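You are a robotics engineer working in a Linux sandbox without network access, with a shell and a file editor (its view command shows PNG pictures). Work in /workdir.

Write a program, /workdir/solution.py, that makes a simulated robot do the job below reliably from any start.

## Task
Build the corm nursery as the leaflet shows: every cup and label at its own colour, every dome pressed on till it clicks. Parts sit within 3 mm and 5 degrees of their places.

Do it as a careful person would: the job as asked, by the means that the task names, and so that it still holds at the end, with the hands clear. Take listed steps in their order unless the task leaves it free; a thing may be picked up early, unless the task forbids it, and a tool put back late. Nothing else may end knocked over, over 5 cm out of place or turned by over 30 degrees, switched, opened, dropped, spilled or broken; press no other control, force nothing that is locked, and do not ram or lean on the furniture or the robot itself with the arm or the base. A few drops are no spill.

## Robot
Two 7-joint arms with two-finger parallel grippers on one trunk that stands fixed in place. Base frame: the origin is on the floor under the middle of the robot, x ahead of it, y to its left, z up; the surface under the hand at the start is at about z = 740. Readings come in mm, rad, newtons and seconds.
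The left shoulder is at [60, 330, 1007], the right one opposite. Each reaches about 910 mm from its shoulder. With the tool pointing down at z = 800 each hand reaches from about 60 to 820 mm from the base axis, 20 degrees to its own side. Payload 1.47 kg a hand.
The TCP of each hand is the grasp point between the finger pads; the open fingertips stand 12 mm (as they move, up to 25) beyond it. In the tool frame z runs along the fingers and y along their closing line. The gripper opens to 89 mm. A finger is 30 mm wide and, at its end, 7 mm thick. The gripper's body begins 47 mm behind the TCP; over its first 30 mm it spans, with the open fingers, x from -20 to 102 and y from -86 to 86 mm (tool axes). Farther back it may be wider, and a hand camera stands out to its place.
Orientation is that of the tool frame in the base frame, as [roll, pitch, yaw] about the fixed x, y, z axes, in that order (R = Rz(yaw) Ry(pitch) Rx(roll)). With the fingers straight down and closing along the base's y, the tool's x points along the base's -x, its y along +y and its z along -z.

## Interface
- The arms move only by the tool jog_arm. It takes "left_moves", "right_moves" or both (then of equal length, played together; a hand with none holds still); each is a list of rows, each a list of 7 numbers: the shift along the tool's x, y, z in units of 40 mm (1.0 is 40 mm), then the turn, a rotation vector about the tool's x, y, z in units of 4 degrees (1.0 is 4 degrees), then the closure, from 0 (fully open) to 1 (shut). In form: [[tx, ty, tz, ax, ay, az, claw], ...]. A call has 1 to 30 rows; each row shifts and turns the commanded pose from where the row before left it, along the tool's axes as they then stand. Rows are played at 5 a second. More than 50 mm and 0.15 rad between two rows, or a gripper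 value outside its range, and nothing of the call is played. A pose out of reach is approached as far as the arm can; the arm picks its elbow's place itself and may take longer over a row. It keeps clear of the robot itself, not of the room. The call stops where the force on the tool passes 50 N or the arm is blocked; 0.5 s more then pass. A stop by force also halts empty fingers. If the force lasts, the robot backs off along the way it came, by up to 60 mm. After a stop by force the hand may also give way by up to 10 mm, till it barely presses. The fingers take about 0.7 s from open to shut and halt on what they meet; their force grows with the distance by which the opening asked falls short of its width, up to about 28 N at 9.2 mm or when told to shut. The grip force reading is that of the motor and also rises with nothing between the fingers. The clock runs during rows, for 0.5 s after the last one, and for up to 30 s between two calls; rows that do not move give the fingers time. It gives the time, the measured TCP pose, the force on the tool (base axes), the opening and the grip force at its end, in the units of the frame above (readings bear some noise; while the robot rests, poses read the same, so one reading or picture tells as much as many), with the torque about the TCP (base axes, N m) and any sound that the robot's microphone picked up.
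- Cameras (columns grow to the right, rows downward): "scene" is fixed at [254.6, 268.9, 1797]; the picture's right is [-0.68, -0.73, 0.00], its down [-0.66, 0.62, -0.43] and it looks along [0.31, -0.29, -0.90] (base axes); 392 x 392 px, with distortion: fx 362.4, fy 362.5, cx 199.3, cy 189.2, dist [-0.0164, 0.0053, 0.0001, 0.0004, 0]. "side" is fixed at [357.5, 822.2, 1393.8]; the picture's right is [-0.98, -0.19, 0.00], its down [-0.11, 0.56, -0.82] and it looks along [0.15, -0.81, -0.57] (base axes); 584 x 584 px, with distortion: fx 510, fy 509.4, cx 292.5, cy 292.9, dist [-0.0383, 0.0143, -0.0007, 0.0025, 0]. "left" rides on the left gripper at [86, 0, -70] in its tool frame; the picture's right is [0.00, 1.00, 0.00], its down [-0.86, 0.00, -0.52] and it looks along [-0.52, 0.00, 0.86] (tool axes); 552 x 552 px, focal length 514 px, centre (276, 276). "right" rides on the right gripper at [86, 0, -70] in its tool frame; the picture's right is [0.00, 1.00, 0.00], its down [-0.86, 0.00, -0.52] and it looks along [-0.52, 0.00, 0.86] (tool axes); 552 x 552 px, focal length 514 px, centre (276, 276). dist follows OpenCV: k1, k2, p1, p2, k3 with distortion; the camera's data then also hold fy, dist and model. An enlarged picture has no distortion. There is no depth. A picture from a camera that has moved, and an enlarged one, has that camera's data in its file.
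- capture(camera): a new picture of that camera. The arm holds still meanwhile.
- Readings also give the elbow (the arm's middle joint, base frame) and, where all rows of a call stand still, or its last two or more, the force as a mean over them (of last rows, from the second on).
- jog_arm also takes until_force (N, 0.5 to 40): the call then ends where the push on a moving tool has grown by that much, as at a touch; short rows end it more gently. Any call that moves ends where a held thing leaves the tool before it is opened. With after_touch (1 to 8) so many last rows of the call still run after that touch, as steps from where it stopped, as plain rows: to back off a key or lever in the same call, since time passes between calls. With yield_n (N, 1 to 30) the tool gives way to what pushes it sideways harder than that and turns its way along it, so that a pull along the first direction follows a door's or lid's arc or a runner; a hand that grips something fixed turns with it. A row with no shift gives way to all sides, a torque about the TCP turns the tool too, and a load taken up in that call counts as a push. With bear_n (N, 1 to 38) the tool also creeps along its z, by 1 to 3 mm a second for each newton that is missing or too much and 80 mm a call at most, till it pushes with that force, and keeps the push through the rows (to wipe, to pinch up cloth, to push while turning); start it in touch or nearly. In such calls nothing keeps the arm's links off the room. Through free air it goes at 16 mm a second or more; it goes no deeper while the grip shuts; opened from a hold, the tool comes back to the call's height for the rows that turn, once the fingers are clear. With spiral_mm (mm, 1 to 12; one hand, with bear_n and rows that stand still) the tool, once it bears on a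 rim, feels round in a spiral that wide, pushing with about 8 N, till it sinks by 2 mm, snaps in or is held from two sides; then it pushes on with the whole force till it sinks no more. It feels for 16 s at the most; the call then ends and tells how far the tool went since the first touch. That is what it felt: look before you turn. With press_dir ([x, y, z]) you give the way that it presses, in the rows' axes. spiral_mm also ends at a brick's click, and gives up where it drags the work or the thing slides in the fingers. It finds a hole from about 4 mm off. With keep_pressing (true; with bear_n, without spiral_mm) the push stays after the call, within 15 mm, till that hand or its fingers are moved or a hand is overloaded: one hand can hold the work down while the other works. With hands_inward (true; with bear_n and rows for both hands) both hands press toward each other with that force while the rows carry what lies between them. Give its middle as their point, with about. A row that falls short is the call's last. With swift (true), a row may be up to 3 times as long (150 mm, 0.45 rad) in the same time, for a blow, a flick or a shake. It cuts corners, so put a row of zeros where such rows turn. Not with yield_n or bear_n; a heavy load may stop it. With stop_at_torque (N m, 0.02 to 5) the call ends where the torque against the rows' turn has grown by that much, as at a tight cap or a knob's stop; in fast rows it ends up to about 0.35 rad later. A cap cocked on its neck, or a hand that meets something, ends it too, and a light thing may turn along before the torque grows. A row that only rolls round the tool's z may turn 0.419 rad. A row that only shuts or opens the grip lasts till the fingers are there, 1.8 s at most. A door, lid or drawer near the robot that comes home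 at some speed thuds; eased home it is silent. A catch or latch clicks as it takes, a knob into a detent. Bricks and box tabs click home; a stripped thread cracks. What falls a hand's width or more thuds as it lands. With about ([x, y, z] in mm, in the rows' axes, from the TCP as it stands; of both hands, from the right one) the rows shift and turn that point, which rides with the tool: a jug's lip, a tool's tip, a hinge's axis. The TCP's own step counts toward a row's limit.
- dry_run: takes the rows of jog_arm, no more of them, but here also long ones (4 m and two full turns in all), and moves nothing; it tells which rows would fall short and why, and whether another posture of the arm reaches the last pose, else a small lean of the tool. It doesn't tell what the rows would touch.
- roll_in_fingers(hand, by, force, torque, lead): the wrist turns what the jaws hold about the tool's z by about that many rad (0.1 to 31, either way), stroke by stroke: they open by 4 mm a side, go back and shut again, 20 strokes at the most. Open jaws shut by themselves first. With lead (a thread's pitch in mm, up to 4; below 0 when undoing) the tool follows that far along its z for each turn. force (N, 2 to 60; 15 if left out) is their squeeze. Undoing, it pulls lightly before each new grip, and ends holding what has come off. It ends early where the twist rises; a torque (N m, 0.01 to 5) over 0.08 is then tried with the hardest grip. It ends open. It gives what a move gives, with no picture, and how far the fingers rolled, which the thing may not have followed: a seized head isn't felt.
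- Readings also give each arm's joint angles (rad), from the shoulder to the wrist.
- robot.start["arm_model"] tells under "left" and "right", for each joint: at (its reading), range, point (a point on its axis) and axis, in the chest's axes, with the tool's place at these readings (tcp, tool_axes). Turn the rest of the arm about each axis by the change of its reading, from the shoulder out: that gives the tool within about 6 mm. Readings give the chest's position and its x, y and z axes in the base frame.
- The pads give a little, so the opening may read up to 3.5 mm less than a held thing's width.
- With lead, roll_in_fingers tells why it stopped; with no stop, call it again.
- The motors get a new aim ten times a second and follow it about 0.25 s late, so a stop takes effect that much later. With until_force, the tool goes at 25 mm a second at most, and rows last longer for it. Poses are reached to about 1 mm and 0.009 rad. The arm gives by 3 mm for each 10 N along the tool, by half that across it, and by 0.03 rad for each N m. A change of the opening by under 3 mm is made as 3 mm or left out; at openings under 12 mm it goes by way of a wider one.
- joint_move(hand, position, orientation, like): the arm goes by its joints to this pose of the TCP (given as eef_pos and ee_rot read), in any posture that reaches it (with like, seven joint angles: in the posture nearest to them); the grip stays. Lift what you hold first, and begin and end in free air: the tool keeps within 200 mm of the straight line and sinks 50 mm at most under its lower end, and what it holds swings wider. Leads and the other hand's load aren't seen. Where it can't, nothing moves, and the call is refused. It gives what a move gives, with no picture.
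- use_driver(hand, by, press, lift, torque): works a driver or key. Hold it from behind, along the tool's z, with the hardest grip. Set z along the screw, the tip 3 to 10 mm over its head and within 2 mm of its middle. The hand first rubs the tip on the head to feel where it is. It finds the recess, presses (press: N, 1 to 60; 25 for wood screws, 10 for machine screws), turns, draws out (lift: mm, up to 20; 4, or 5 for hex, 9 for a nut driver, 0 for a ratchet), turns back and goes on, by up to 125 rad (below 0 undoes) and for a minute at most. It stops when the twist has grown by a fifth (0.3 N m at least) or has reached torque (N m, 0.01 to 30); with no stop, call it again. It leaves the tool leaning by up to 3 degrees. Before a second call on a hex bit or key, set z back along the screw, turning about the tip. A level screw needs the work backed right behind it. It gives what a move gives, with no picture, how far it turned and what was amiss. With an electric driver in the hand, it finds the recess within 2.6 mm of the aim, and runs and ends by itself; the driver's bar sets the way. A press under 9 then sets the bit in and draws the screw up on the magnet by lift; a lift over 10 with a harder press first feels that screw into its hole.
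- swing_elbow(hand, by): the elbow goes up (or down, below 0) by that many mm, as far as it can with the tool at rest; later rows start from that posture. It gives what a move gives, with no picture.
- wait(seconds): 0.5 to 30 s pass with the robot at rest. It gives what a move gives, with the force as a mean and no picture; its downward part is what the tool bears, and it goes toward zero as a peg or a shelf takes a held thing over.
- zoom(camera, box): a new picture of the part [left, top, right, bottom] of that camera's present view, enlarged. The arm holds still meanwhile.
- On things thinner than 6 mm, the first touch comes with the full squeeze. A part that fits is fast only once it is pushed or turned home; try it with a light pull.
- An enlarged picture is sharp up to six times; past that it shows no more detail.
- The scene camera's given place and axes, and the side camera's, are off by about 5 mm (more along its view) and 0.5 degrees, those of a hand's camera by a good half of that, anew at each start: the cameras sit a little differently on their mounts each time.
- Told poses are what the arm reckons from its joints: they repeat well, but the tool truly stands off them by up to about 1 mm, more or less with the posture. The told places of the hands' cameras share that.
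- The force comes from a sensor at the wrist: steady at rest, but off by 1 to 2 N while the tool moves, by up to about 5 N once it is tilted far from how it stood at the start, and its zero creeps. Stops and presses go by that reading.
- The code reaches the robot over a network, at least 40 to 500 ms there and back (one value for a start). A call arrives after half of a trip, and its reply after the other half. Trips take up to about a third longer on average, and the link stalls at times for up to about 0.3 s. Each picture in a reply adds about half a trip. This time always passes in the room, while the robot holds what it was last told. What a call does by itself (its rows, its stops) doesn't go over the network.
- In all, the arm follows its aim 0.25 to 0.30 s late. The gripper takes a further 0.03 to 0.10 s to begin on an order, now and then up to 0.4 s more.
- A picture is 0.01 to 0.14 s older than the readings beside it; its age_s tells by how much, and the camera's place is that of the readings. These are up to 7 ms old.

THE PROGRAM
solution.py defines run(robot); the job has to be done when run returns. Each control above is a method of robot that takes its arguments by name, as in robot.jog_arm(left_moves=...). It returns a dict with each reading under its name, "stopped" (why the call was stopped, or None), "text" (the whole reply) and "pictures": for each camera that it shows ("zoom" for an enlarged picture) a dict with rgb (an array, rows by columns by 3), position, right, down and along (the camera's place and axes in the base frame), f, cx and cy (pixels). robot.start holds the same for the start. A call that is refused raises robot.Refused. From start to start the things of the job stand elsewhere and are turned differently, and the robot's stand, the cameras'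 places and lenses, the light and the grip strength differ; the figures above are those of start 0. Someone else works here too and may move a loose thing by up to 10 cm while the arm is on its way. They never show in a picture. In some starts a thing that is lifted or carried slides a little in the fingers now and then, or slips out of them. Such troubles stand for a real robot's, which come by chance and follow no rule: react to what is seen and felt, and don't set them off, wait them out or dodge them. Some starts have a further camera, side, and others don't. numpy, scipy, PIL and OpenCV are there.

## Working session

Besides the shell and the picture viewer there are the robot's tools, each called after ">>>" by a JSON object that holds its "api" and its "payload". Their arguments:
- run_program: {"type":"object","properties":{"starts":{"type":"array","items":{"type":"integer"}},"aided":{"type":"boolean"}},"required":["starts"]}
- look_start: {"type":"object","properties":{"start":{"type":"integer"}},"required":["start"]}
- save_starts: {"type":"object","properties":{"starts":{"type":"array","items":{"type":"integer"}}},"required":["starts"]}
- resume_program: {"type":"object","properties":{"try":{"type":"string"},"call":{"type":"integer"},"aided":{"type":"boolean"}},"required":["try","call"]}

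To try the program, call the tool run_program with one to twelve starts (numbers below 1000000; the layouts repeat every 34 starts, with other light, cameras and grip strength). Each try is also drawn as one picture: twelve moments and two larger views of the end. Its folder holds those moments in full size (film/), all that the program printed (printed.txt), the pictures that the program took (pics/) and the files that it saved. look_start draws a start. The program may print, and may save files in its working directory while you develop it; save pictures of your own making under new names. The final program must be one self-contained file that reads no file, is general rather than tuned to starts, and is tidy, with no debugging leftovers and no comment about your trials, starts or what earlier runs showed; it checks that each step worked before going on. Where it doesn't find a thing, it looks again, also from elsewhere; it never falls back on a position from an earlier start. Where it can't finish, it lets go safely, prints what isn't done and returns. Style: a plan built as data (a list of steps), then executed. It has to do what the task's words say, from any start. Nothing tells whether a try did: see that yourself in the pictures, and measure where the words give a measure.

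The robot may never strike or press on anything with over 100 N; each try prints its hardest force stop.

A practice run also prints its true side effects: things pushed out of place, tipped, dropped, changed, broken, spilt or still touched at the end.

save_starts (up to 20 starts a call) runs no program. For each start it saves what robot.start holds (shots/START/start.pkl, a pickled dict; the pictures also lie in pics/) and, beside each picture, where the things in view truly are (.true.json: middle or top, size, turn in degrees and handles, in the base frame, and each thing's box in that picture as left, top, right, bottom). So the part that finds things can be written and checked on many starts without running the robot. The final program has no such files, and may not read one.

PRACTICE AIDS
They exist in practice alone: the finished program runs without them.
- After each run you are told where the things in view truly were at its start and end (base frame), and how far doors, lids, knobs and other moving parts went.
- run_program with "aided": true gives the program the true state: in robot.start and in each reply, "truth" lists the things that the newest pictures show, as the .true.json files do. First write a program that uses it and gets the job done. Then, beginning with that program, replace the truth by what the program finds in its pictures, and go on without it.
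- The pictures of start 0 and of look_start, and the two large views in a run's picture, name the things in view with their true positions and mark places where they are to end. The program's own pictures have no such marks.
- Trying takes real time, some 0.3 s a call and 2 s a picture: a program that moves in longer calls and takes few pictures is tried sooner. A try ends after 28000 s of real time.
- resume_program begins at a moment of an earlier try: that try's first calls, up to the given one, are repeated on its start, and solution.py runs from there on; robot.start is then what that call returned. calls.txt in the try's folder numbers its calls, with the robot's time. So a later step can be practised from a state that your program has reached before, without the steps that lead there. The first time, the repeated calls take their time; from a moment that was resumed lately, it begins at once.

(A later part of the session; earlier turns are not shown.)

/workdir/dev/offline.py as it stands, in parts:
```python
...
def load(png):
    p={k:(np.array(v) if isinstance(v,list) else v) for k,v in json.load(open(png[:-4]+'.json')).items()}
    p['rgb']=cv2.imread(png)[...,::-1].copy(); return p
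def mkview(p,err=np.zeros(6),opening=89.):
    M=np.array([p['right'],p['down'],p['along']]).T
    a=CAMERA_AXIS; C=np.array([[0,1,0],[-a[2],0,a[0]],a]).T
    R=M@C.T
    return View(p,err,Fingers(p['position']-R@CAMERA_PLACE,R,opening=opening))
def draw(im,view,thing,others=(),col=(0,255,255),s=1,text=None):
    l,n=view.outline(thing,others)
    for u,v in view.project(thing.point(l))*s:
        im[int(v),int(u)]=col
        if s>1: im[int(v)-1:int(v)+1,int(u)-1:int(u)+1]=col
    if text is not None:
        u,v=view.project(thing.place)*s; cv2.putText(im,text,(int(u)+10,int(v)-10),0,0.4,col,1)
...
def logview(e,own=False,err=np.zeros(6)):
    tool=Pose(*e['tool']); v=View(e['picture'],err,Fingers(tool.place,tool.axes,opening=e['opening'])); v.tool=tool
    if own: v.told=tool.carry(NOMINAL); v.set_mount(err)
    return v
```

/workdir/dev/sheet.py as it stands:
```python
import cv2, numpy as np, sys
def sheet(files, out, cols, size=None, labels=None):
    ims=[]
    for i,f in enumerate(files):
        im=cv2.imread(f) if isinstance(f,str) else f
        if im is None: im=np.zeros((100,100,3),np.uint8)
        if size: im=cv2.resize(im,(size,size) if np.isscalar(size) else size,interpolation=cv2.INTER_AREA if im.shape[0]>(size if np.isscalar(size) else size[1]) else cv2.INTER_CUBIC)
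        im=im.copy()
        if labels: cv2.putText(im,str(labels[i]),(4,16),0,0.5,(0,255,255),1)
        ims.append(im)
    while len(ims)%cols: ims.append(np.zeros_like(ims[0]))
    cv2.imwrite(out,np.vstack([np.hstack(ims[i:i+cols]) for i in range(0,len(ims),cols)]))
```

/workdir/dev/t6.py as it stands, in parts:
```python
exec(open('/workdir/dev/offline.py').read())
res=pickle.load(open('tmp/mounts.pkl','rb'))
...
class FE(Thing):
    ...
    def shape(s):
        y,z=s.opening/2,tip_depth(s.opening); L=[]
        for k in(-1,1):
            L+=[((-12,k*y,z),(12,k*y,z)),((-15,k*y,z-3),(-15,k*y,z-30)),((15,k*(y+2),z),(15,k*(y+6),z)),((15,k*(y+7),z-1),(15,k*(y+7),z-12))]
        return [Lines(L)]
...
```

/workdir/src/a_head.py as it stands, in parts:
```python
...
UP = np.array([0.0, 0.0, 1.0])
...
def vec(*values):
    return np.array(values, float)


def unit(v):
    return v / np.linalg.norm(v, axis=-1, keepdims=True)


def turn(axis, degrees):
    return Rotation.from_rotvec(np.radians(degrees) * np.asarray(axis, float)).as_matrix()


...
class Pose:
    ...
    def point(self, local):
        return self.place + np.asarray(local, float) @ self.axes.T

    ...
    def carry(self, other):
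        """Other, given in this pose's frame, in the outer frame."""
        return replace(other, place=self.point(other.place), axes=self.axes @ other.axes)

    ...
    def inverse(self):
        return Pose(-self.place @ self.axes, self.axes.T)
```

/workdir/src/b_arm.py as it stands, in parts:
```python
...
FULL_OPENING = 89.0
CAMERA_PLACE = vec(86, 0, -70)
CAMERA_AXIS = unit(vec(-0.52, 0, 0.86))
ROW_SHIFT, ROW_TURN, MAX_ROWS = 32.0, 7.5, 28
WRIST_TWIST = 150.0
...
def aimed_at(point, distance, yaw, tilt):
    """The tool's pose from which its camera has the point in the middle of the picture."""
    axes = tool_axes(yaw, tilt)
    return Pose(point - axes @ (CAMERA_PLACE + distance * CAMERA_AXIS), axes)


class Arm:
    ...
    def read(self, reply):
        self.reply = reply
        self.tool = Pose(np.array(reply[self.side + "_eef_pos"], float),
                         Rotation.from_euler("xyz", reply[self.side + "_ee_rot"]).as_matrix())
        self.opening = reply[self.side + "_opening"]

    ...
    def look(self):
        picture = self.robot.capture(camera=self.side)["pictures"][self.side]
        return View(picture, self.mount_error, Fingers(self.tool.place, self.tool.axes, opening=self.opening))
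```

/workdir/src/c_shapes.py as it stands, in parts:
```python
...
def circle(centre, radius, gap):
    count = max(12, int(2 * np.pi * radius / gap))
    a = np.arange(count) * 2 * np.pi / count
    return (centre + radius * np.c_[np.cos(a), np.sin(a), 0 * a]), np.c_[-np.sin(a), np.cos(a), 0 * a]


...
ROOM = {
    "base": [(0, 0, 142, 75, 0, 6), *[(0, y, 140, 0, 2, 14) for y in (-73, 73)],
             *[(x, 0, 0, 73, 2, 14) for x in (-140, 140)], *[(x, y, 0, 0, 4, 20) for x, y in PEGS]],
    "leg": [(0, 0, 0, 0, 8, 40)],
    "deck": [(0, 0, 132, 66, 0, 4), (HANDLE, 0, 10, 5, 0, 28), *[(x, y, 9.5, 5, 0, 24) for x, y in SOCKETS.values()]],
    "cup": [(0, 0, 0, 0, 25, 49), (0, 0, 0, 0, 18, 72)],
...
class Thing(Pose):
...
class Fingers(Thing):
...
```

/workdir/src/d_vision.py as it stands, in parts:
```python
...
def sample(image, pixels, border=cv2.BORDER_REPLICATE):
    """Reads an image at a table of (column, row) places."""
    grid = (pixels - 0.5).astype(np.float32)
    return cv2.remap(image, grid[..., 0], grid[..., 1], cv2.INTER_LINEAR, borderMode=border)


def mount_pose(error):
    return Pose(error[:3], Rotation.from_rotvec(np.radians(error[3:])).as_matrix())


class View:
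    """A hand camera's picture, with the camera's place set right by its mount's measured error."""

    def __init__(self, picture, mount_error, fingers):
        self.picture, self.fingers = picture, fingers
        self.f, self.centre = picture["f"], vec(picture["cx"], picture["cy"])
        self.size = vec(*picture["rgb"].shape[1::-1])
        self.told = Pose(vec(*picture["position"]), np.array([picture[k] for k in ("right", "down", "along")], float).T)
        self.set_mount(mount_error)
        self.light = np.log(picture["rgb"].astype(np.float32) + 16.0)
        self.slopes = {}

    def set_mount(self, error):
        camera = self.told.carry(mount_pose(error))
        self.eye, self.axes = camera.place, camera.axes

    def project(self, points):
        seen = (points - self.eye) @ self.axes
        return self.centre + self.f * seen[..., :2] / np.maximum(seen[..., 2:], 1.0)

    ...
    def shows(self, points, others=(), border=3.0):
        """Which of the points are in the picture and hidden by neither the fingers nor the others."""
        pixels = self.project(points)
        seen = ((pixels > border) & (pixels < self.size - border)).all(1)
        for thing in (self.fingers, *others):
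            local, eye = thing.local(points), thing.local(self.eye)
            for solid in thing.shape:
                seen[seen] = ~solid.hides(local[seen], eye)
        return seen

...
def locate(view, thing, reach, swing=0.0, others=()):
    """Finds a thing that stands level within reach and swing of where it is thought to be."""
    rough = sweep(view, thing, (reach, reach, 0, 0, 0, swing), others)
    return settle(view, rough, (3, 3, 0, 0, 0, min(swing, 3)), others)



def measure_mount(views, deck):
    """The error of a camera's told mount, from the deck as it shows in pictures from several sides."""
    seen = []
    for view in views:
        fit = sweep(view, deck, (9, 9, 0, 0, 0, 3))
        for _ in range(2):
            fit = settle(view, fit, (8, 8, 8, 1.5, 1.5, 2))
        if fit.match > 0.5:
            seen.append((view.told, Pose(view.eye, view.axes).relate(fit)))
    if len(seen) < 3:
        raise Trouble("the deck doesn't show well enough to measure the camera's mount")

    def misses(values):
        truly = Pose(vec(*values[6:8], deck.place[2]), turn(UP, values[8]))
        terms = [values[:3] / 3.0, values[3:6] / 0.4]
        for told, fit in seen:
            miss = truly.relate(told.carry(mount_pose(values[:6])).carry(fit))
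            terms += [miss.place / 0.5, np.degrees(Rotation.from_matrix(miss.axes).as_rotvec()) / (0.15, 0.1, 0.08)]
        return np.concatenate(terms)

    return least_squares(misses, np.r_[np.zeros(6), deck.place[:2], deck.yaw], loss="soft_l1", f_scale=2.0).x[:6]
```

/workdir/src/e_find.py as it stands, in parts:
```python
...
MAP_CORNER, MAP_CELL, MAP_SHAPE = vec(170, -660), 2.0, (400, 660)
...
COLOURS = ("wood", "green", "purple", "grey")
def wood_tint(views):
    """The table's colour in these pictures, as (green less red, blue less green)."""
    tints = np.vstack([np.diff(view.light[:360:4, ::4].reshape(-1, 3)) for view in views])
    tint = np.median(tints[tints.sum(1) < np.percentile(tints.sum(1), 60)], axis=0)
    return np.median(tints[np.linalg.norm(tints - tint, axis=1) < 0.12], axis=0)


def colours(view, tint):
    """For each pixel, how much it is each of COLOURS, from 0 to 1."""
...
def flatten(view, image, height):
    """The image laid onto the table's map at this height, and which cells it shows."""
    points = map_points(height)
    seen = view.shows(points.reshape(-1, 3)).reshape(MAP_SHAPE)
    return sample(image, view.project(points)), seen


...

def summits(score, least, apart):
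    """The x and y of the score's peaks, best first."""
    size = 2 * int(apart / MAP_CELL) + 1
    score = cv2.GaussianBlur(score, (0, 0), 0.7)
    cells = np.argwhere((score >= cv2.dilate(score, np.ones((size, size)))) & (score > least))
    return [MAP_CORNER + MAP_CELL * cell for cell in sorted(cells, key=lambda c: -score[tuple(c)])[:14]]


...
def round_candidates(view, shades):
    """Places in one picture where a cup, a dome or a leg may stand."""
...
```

View /workdir/tmp/a.png

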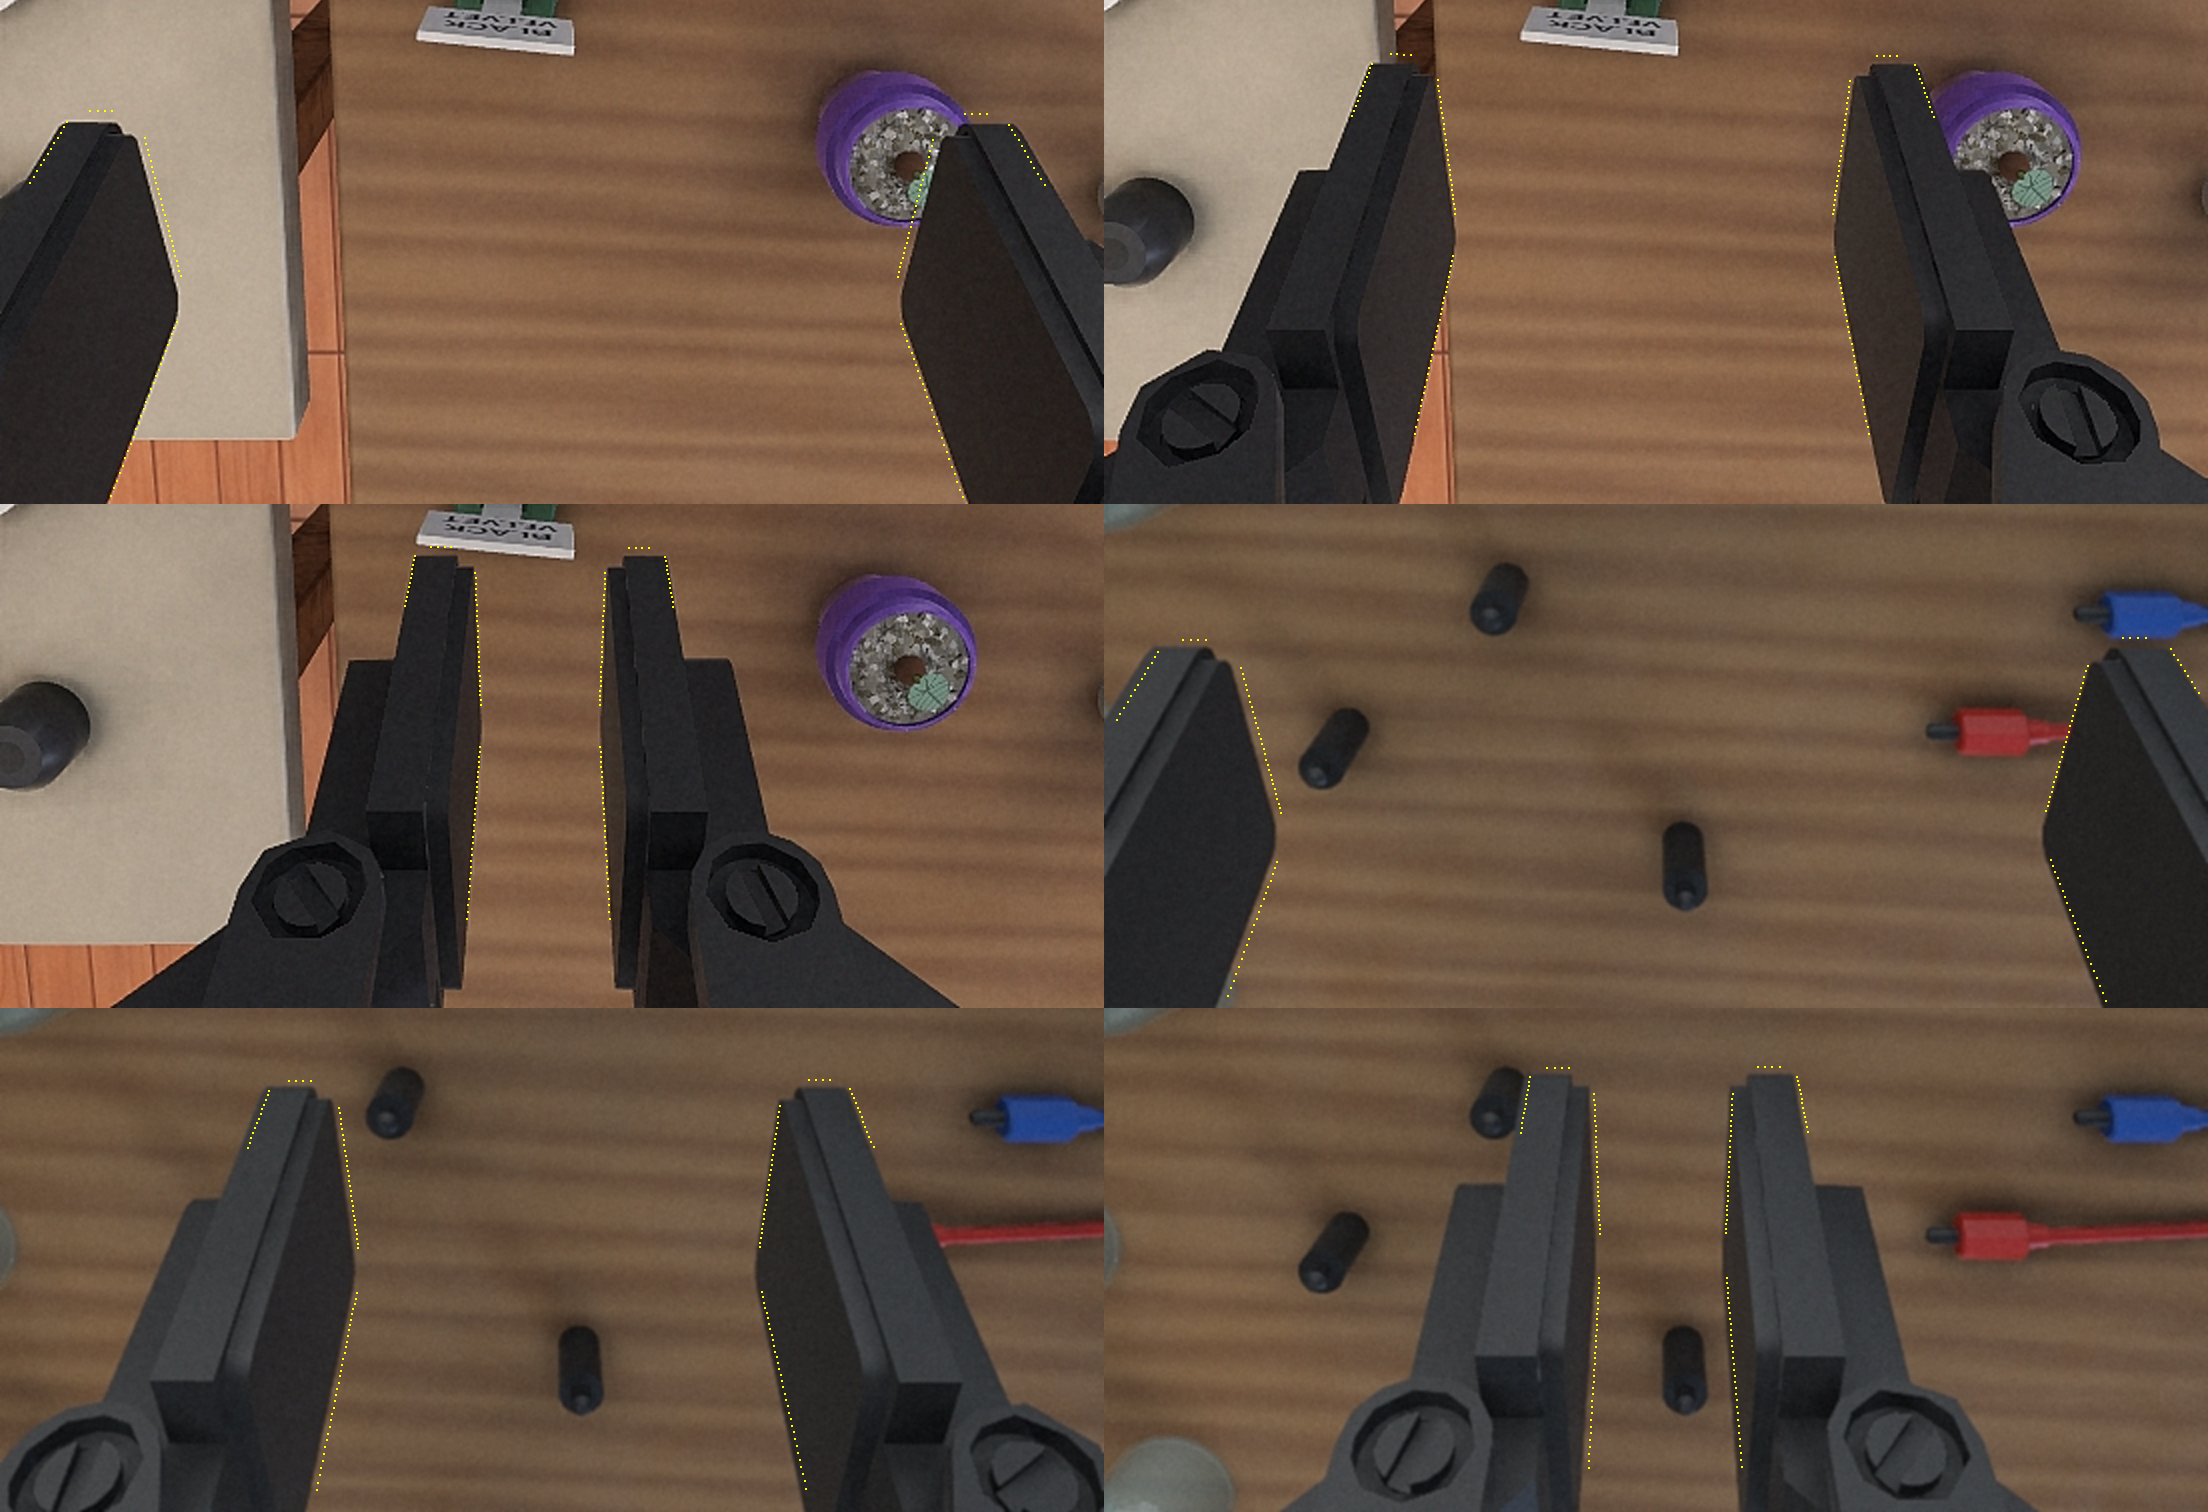

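```bash
cd /workdir; python3 - <<'EOF'
p='/workdir/src/b_arm.py'; s=open(p).read()
s=s.replace('''CAMERA_PLACE = vec(86, 0, -70)
CAMERA_AXIS = unit(vec(-0.52, 0, 0.86))
''','''CAMERA = Pose(vec(86, 0, -70), unit(np.array([[0, 1, 0], [-0.86, 0, -0.52], [-0.52, 0, 0.86]])).T)
''')
s=s.replace("(CAMERA_PLACE + distance * CAMERA_AXIS)","CAMERA.point((0, 0, distance))")
s=s.replace("        return View(picture, self.mount_error, Fingers(self.tool.place, self.tool.axes, opening=self.opening))",
"        return View(picture, Fingers(self.tool.place, self.tool.axes, opening=self.opening), self.mount_error)")
open(p,'w').write(s)
p='/workdir/src/d_vision.py'; s=open(p).read()
a=s.index('def mount_pose'); b=s.index('    def project(')
s=s[:a]+'''def mount_pose(error):
    """The camera in the tool's frame, given its mount's three shifts and three turns."""
    return CAMERA.carry(Pose(error[:3], Rotation.from_rotvec(np.radians(error[3:])).as_matrix()))


class View:
    """A hand camera's picture, with the pose that the hand had."""

    def __init__(self, picture, hand, mount_error):
        self.hand, self.f, self.centre = hand, picture["f"], vec(picture["cx"], picture["cy"])
        self.size = vec(*picture["rgb"].shape[1::-1])
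        self.light = np.log(picture["rgb"].astype(np.float32) + 16.0)
        self.slopes = {}
        self.set_mount(mount_error)

    def set_mount(self, error):
        camera = self.hand.carry(mount_pose(error))
        self.eye, self.axes = camera.place, camera.axes

'''+s[b:]
s=s.replace("(self.fingers, *others)","(self.hand, *others)").replace("view.told,","view.hand,").replace("for told, fit in seen","for hand, fit in seen").replace("told.carry(","hand.carry(")
s=s.replace("values[:3] / 3.0,","values[:3] / (2, 2, 4),").replace("a camera's told mount","a camera's mount")
open(p,'w').write(s)

p='/workdir/dev/offline.py'; s=open(p).read()
a=s.index('def mkview'); b=s.index('def draw')
s=s[:a]+'''def mkview(p,err=np.zeros(6),opening=89.):
    t=Pose(vec(*p['position']),np.array([p['right'],p['down'],p['along']]).T).carry(CAMERA.inverse())
    v=View(p,Fingers(t.place,t.axes,opening=opening),err); v.picture=p; return v
'''+s[b:s.index('_a=unit')]+'''def logview(e,err=None):
    v=View(e['picture'],Fingers(*e['tool'],opening=e['opening']),e.get('err',np.zeros(6)) if err is None else err); v.picture=e['picture']; return v
'''
open(p,'w').write(s)

p='/workdir/src/e_find.py'; s=open(p).read()
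s+='''

def mosaic(views, height):
    """The colours of the whole table as they lie at this height, one map for each of COLOURS."""
    total, count = np.zeros(MAP_SHAPE + (4,), np.float32), np.zeros(MAP_SHAPE, np.float32)
    for view in views:
        flat, seen = flatten(view, view.shades, height)
        total += flat * seen[..., None]
        count += seen
    return np.moveaxis(total / np.maximum(count, 1)[..., None], -1, 0).copy()


def well_seen(views, thing, others=()):
    """Those of the views that show nearly all of the thing."""
    points = thing.point([(x + a * (half_x + r), y + b * (half_y + r), z) for x, y, half_x, half_y, r, top in ROOM[thing.kind]
                          for a, b in ((1, 1), (1, -1), (-1, 1), (-1, -1), (0, 0)) for z in (0, top)])
    seen = np.array([view.shows(points, others).mean() for view in views])
    return [view for view, share in zip(views, seen) if share > 0.85 * seen.max()]


def confirm(views, thing, reach, swing=0.0, others=()):
    """The thing as it best fits the views, with its mean match in those that show it."""
    fits = [locate(view, thing, reach, swing, others) for view in well_seen(views, thing, others)]
    if not fits:
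        return replace(thing, match=0.0)
    best = max(fits, key=lambda fit: fit.match)
    return replace(best, match=float(np.mean([fit.match * (apart(fit, best) < 4.0) for fit in fits])))


def apart(thing, other):
    return np.linalg.norm((thing.place - other.place)[:2])
'''
s=s.replace("def summits(score, least, apart):","def summits(score, least, spacing):").replace("int(apart / MAP_CELL)","int(spacing / MAP_CELL)")
open(p,'w').write(s)
EOF
cat > dev/t7.py <<'EOF'
exec(open('/workdir/dev/offline.py').read())
def truth(n):
    T={}
    for f in glob.glob(f'shots/{n%34}/pics/*.true.json'):
        for t in json.load(open(f))['things']: T[(t['name'],tuple(t['centre']))]=t
    return list(T.values())
def surveys():
    for run in sorted(glob.glob('runs/011_*')+glob.glob('runs/013_*')):
        n=int(run.split('start')[1]); T=truth(n); d=[t for t in T if t['name']=='cup deck'][0]
        deck=Thing(vec(*d['centre'][:2],740),turn(UP,d['yaw']),'deck'); views=[]
        for h in('left','right'):
            if '011' in run: V=[mkview(load(f)) for f in sorted(glob.glob(f'{run}/pics/*_{h}.png'))[1:]]
            else: V=[logview(e) for e in pickle.load(open(run+'/log.pkl','rb')) if e['side']==h]
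            e=measure_mount(V[4:8],deck); tint=wood_tint(V[:4])
            for v in V[:4]: v.set_mount(e); v.shades=colours(v,tint); views.append(v)
        yield n,T,views
if __name__=='__main__':
  for n,T,views in surveys():
    t0=time.time(); C=[]
    for v in views:
        for c in round_candidates(v,v.shades):
            if not any(o.kind==c.kind and o.colour==c.colour and apart(o,c)<6 for o in C): C.append(c)
    t1=time.time()
    F=[confirm(views,c,5) for c in C]
    print(n,len(C),round(t1-t0,1),round(time.time()-t1,1))
    for kind,col in(('cup','white'),('cup','purple'),('dome',None),('leg',None)):
        L=sorted([f for f in F if f.kind==kind and f.colour==col],key=lambda f:-f.match); txt=''; S=[]
        for f in L:
            if f.match<0.3 or any(apart(f,o)<5 for o in S): continue
            S.append(f)
            t=min(T,key=lambda t:np.hypot(*(f.place[:2]-t['centre'][:2]))); d=np.hypot(*(f.place[:2]-t['centre'][:2]))
            ok=kind in t['name'] and (col or '') in t['name'] and d<5
            txt+=f' {f.match:.2f}'+(f'[{d:.1f}]' if ok else f'({t["name"].split()[-1]})' if d<35 else f'@{f.place[0]:.0f},{f.place[1]:.0f}')
        print('  ',kind,col,txt)
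EOF
python3 dev/t7.py
```

```text
39 210 1.4 3.4
   cup white  0.84[1.4] 0.84[0.6] 0.81[0.9] 0.62@416,-385 0.57@624,-439 0.55@764,-296 0.35@916,15 0.31@883,-204 0.31(dome)
   cup purple  0.86[0.6] 0.85[0.2] 0.79[0.8]
   dome None  0.78@415,-386 0.70(cup) 0.69@765,-296 0.69[0.7] 0.68(cup) 0.67@584,-251 0.59[0.5] 0.57(cup) 0.56@622,-443 0.51@853,-571 0.38(cup) 0.35(cup) 0.33(cup) 0.32(cup) 0.32(cup) 0.31@887,9
   leg None  0.72[1.0] 0.69[0.9] 0.67[0.8] 0.65[1.1] 0.54@807,-587 0.52@619,572 0.51@858,-582 0.50@844,-554 0.46@771,-312 0.45(cup) 0.43@819,-576 0.42(label) 0.37@947,441 0.37@240,-271 0.35(label) 0.33@711,67 0.33@631,-450 0.33@244,-238 0.31@187,442 0.31@658,78
40 194 1.3 3.0
   cup white  0.75[1.0] 0.75[0.5] 0.75[1.3] 0.48(dome) 0.38@900,-440 0.34(cup) 0.34@393,-114 0.31@731,-116
   cup purple  0.79[0.8] 0.79[1.6] 0.76[1.1]
   dome None  0.74[0.3] 0.72(cup) 0.71(cup) 0.69(cup) 0.67@392,-117 0.64(cup) 0.57(cup) 0.55@630,-173 0.55[4.0] 0.54@730,-113 0.37(cup) 0.34@831,-160 0.30(cup)
   leg None  0.74[1.5] 0.70[0.7] 0.68[0.9] 0.67[0.8] 0.50@825,-379 0.47@807,-489 0.45(cup) 0.43(cup) 0.41@241,-270 0.39@668,-22 0.38(cup) 0.34(label) 0.32@922,-380 0.30(dome) 0.30@620,-188 0.30(cup)
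59 196 1.3 3.2
   cup white  0.78[1.1] 0.77[0.5] 0.76[1.1] 0.59@695,-341 0.56@467,-284 0.39(dome) 0.35@610,-331 0.34@826,-148 0.32@917,136 0.31@830,-108
   cup purple  0.80[0.4] 0.78[0.5] 0.77[1.3]
   dome None  0.80(cup) 0.78@467,-284 0.71(cup) 0.67@693,-342 0.64(cup) 0.63[1.1] 0.59[1.5] 0.46@727,-207 0.43@607,-332 0.32(cup) 0.32(cup) 0.31(cup)
   leg None  0.68[2.2] 0.66[0.7] 0.64[2.1] 0.64[2.7] 0.62(cup) 0.45@857,-584 0.43(cup) 0.42@786,-501 0.40@449,-288 0.39@426,585 0.39@859,-500 0.38@776,-522 0.37@442,585 0.35@534,-562 0.34(cup) 0.34(label) 0.33(label) 0.33@747,-532 0.32(label) 0.32@466,-297 0.31(cup)
61 215 1.4 3.7
   cup white  0.80[1.2] 0.80[1.3] 0.78[1.2] 0.53@646,-390 0.50@730,-311 0.44(dome) 0.42@741,-418 0.32@892,-264 0.31@918,-121 0.31@892,-279
   cup purple  0.84[1.3] 0.80[1.2] 0.80[1.5]
   dome None  0.84(cup) 0.81@729,-308 0.69@743,-422 0.64@642,-393 0.57[3.4] 0.56[3.3] 0.48@553,-414 0.33(cup) 0.33(cup) 0.32(cup) 0.31(cup) 0.31(cup) 0.31(label) 0.30(cup) 0.30(cup)
   leg None  0.84[3.5] 0.69[3.5] 0.62[3.1] 0.61[3.2] 0.43@636,-397 0.42(label) 0.41@724,19 0.41@743,-428 0.40@824,20 0.39@889,-209 0.39@939,-209 0.38(label) 0.38@431,1 0.38@434,-17 0.37@542,-424 0.35(label) 0.35(cup) 0.35@907,386 0.33@243,273 0.33@244,-235 0.32@919,-73 0.32@683,-575 0.31@190,442
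35 209 1.4 3.7
   cup white  0.77[0.4] 0.75[0.3] 0.67[0.8] 0.45@555,-296 0.42@701,-149 0.35(dome) 0.34@796,-212 0.34@343,-140 0.32(dome) 0.31@875,-112 0.30@871,-136
   cup purple  0.84[0.8] 0.83[1.1] 0.80[1.3]
   dome None  0.69(cup) 0.68[2.2] 0.64@557,-294 0.63@700,-153 0.62(cup) 0.62@338,-144 0.61[0.6] 0.56@799,-215 0.44(cup) 0.41@845,-567 0.38(cup) 0.38(cup) 0.36(cup) 0.34(cup)
   leg None  0.69[1.3] 0.69[1.6] 0.68[0.8] 0.58[0.6] 0.44@874,-75 0.43(label) 0.36@897,69 0.35@240,-272 0.34@914,-427 0.34@805,-577 0.34@718,-70 0.33@243,-238 0.33@623,-34 0.32@711,592 0.32@698,-162 0.32@919,-583 0.31(cup) 0.30@922,-531
50 206 1.3 3.4
   cup white  0.76[1.1] 0.74[1.5] 0.74[1.8] 0.45@603,-246 0.42(dome) 0.41@449,-243 0.36@900,-493 0.35@882,-121 0.33@744,-154 0.31@901,-551
   cup purple  0.89[1.5] 0.82[1.6] 0.77[1.3]
   dome None  0.85(cup) 0.76(cup) 0.69(cup) 0.64(cup) 0.63[1.9] 0.60(cup) 0.59(cup) 0.54@598,-242 0.48@748,-158 0.46@869,-565 0.44@451,-250 0.42[0.4] 0.41@920,-252 0.40@845,-566 0.37(cup) 0.31@884,96
   leg None  0.70[0.7] 0.66[0.7] 0.65[0.9] 0.62[1.9] 0.54@829,-552 0.47(cup) 0.44(cup) 0.42@897,202 0.39(label) 0.32@584,-508 0.32@242,275 0.30@190,443
58 182 1.3 3.2
   cup white  0.78[0.5] 0.74[0.9] 0.70[0.4] 0.45@597,-117 0.39(dome) 0.38@381,-111 0.35@839,-379
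   cup purple  0.84[0.7] 0.79[0.6] 0.76[0.4]
   dome None  0.81(cup) 0.70(cup) 0.69(cup) 0.67(cup) 0.65@378,-114 0.62@688,-96 0.58@595,-121 0.57[0.4] 0.52[0.4] 0.48@754,-196 0.33(cup)
   leg None  0.70[1.3] 0.67[0.5] 0.64[2.0] 0.58[1.0] 0.54@772,-378 0.54@747,201 0.53@750,-381 0.43@745,-494 0.42@769,-487 0.42@750,-517 0.39@356,587 0.35@826,203 0.32(cup) 0.32@348,67 0.31(label) 0.30@859,-371
60 200 1.3 3.6
   cup white  0.79[0.5] 0.76[1.2] 0.76[0.6] 0.44@695,-320 0.42@560,-348 0.41@836,-170 0.41(dome) 0.39@679,-209
   cup purple  0.92[0.8] 0.83[1.1] 0.80[0.5]
   dome None  0.78(cup) 0.73(cup) 0.69@555,-349 0.69(cup) 0.67@567,-269 0.61[1.5] 0.61@678,-204 0.60[1.1] 0.59(cup) 0.52@694,-319 0.51(cup) 0.36(cup) 0.33(cup)
   leg None  0.72[0.1] 0.69[0.4] 0.69[0.3] 0.60[0.6] 0.44(cup) 0.42@427,584 0.40@859,-578 0.40@750,-532 0.39@782,-496 0.39@859,-516 0.37@858,-551 0.36(cup) 0.34@442,586 0.31@771,-522 0.31@590,572 0.30@386,-78
61 221 1.4 3.8
   cup white  0.79[0.3] 0.78[1.0] 0.76[0.5] 0.56@644,-392 0.49@728,-313 0.41(dome) 0.39@739,-420 0.38(dome) 0.33@834,553 0.32@890,-264
   cup purple  0.82[0.8] 0.81[0.4] 0.78[0.7]
   dome None  0.88(cup) 0.76@728,-311 0.70(cup) 0.59@641,-394 0.57@740,-425 0.57[1.3] 0.56[1.3] 0.50@551,-416 0.49(cup) 0.36(label) 0.32(cup) 0.32(cup)
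   leg None  0.68[1.2] 0.65[1.2] 0.63[0.4] 0.59[1.3] 0.46@434,-16 0.46(cup) 0.42@937,-211 0.42@849,582 0.41@636,-399 0.41@742,-430 0.38@240,274 0.37(cup) 0.35@726,-210 0.34@921,-75 0.33@542,-428 0.32(label) 0.32@907,390 0.31@188,443 0.31@492,495 0.30(label)
63 206 1.4 3.7
   cup white  0.78[1.4] 0.75[1.2] 0.73[0.5] 0.54@611,-165 0.42@345,-96 0.40(dome) 0.40@876,-34 0.32@900,-438
   cup purple  0.88[1.6] 0.85[2.3] 0.83[0.6]
   dome None  0.72(cup) 0.70@342,-97 0.67(cup) 0.66[1.1] 0.64@608,-169 0.64@691,-237 0.59[1.0] 0.51(cup) 0.49(cup) 0.44@870,-473 0.39(cup) 0.37(cup) 0.37(cup) 0.32(cup) 0.31@895,-533
   leg None  0.75[1.0] 0.68[1.7] 0.67[0.3] 0.65[0.6] 0.60@828,-378 0.44(cup) 0.44(label) 0.41@829,-498 0.41@819,-407 0.40@238,-270 0.38(dome) 0.33@244,238 0.30@231,277 0.30@921,-413
```

```bash
cd /workdir; cat > dev/t8.py <<'EOF'
__name__='x'; exec(open('/workdir/dev/t7.py').read())
def disc(r0,r1,z):
    return np.vstack([circle(UP*z,r,2.0)[0] for r in np.linspace(r0,r1,4)])
def feats(views,f):
    R=[]
    for v in well_seen(views,f):
        g=v.light.mean(2); rough=np.abs(g-cv2.GaussianBlur(g,(0,0),2.5))
        def sh(img,pts,oth=()):
            P=f.point(pts); s=v.shows(P,oth)
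            return sample(img,v.project(P[s])[None])[0].mean(0) if s.any() else 0*img[0,0]
        rad=8 if f.kind=='leg' else 25
        around=sh(v.shades,disc(rad+5,rad+14,0),[f])[0]
        if f.kind=='cup': R.append([around,*sh(v.shades,disc(21,24,43))[2:],np.exp(sh(g,disc(21,24,43))-sh(g,disc(30,39,0),[f])),sh(rough,disc(6,16,45))*10,sh(v.shades,disc(6,16,45))[0]])
        if f.kind=='dome': R.append([around,sh(v.shades,disc(1,6,55))[1],sh(v.shades,disc(15,22,36),[f])[1],sh(rough,disc(1,5,55))*10,sh(rough,disc(15,21,36),[f])*10,sh(v.shades,disc(15,22,36),[f])[0]])
        if f.kind=='leg':
            b=np.vstack([disc(1,6,z) for z in(8,18,28)])
            R.append([around,np.exp(sh(g,b)-sh(g,disc(13,22,0),[f])),*sh(v.shades,b)])
    return np.mean(R,0)
rows={}
for n,T,views in surveys():
    C=[]
    for v in views:
        for c in round_candidates(v,v.shades):
            if not any(o.kind==c.kind and o.colour==c.colour and apart(o,c)<6 for o in C): C.append(c)
    for f in [confirm(views,c,5) for c in C]:
        if f.match<0.4: continue
        t=min(T,key=lambda t:np.hypot(*(f.place[:2]-t['centre'][:2]))); d=np.hypot(*(f.place[:2]-t['centre'][:2]))
        lab='TRUE' if f.kind in t['name'] and (f.colour or '') in t['name'] and d<5 else t['name'].split()[-1] if d<35 else 'else'
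        rows.setdefault((f.kind,f.colour,lab),[]).append(np.r_[f.match,feats(views,f),f.place[:2]])
pickle.dump(rows,open('tmp/rows.pkl','wb'))
for k,r in sorted(rows.items(),key=str):
    r=np.array(r); print(k,len(r)); print('   min',r.min(0)[:-2]); print('   max',r.max(0)[:-2])
    if k[2]=='else' and k[0]!='cup': print(r[r[:,1]>0.3].round(2) if k[0]=='leg' else r[(r[:,1]<0.8)|(r[:,2]<0.9)])
EOF
python3 dev/t8.py
```

```text
('cup', 'purple', 'TRUE') 34
   min [0.59 0.92 0.74 0.   1.   0.95 0.  ]
   max [0.92 1.   1.   0.18 1.1  2.04 0.01]
('cup', 'white', 'TRUE') 46
   min [0.51 0.94 0.   0.8  1.42 1.04 0.  ]
   max [0.84 1.   0.   1.   1.83 2.34 0.01]
('cup', 'white', 'dome') 5
   min [0.41 0.97 0.   0.69 1.   0.39 0.  ]
   max [0.48 1.   0.   0.84 1.37 0.72 0.05]
('cup', 'white', 'else') 21
   min [0.41 0.44 0.   0.38 0.86 0.43 0.  ]
   max [0.62 1.   0.09 0.88 1.56 1.54 0.07]
('dome', None, 'TRUE') 23
   min [0.42 0.85 0.83 0.   0.23 0.39 0.  ]
   max [0.74 0.97 1.   0.02 0.39 0.91 0.21]
('dome', None, 'cup') 38
   min [0.44 0.75 0.14 0.   0.51 0.7  0.  ]
   max [0.88 0.99 0.89 0.04 3.44 2.58 0.27]
('dome', None, 'else') 44
   min [0.41 0.19 0.78 0.   0.13 0.36 0.01]
   max [0.81 1.   1.   0.47 2.33 1.83 0.42]
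[[   0.51    0.19    0.98    0.16    2.18    1.68    0.38  852.88 -570.86]
 [   0.41    0.32    1.      0.15    1.7     1.8     0.21  844.62 -566.71]
 [   0.41    0.79    0.97    0.      0.43    0.71    0.01  920.31 -251.7 ]
 [   0.46    0.2     0.97    0.47    2.33    1.79    0.13  869.3  -565.3 ]
 [   0.44    0.31    0.78    0.19    1.74    1.83    0.42  870.17 -472.82]]
('leg', None, 'TRUE') 51
   min [0.58 0.98 0.49 0.   0.   0.   0.89]
   max [0.84 1.   0.66 0.11 0.   0.   1.  ]
('leg', None, 'cup') 10
   min [0.43 0.   0.66 0.   0.   0.   0.18]
   max [0.62 0.5  1.32 0.1  0.82 0.49 0.94]
('leg', None, 'else') 37
   min [0.4  0.   0.37 0.   0.   0.   0.  ]
   max [0.6  0.85 1.31 0.69 1.   0.81 1.  ]
[[   0.43    0.49    0.84    0.2     0.      0.      0.8   819.37 -575.68]
 [   0.51    0.51    1.07    0.24    0.49    0.      0.27  857.87 -581.55]
 [   0.5     0.37    0.65    0.48    0.      0.      0.52  843.7  -554.25]
 [   0.46    0.51    1.16    0.01    0.      0.      0.99  770.86 -311.85]
 [   0.41    0.85    0.73    0.25    0.      0.      0.75  240.68 -269.59]
 [   0.5     0.34    0.63    0.43    0.      0.      0.57  824.67 -379.15]
 [   0.47    0.31    0.73    0.5     0.      0.      0.5   807.41 -488.61]
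 [   0.4     0.53    1.17    0.03    0.      0.      0.97  448.93 -287.92]
 [   0.42    0.41    0.72    0.48    0.      0.      0.52  785.73 -500.87]
 [   0.41    0.41    0.79    0.21    0.      0.      0.79  723.63   18.52]
 [   0.54    0.52    0.78    0.14    0.      0.      0.86  828.81 -552.24]
 [   0.54    0.35    0.69    0.43    0.      0.      0.57  771.51 -378.37]
 [   0.42    0.56    0.92    0.63    0.      0.      0.37  768.92 -486.83]
 [   0.43    0.49    0.77    0.14    0.      0.      0.86  745.18 -494.43]
 [   0.42    0.33    0.64    0.33    0.      0.      0.67  749.61 -517.33]
 [   0.4     0.81    0.69    0.08    0.      0.      0.92  238.24 -270.27]
 [   0.6     0.34    0.63    0.39    0.      0.      0.61  828.05 -378.4 ]
 [   0.41    0.47    0.81    0.13    0.      0.      0.87  829.2  -498.29]
 [   0.41    0.4     0.78    0.18    0.      0.      0.82  819.49 -407.16]]
('leg', None, 'label') 4
   min [0.42 0.18 0.69 0.   0.39 0.   0.02]
   max [0.44 0.44 1.12 0.   0.98 0.35 0.55]
```

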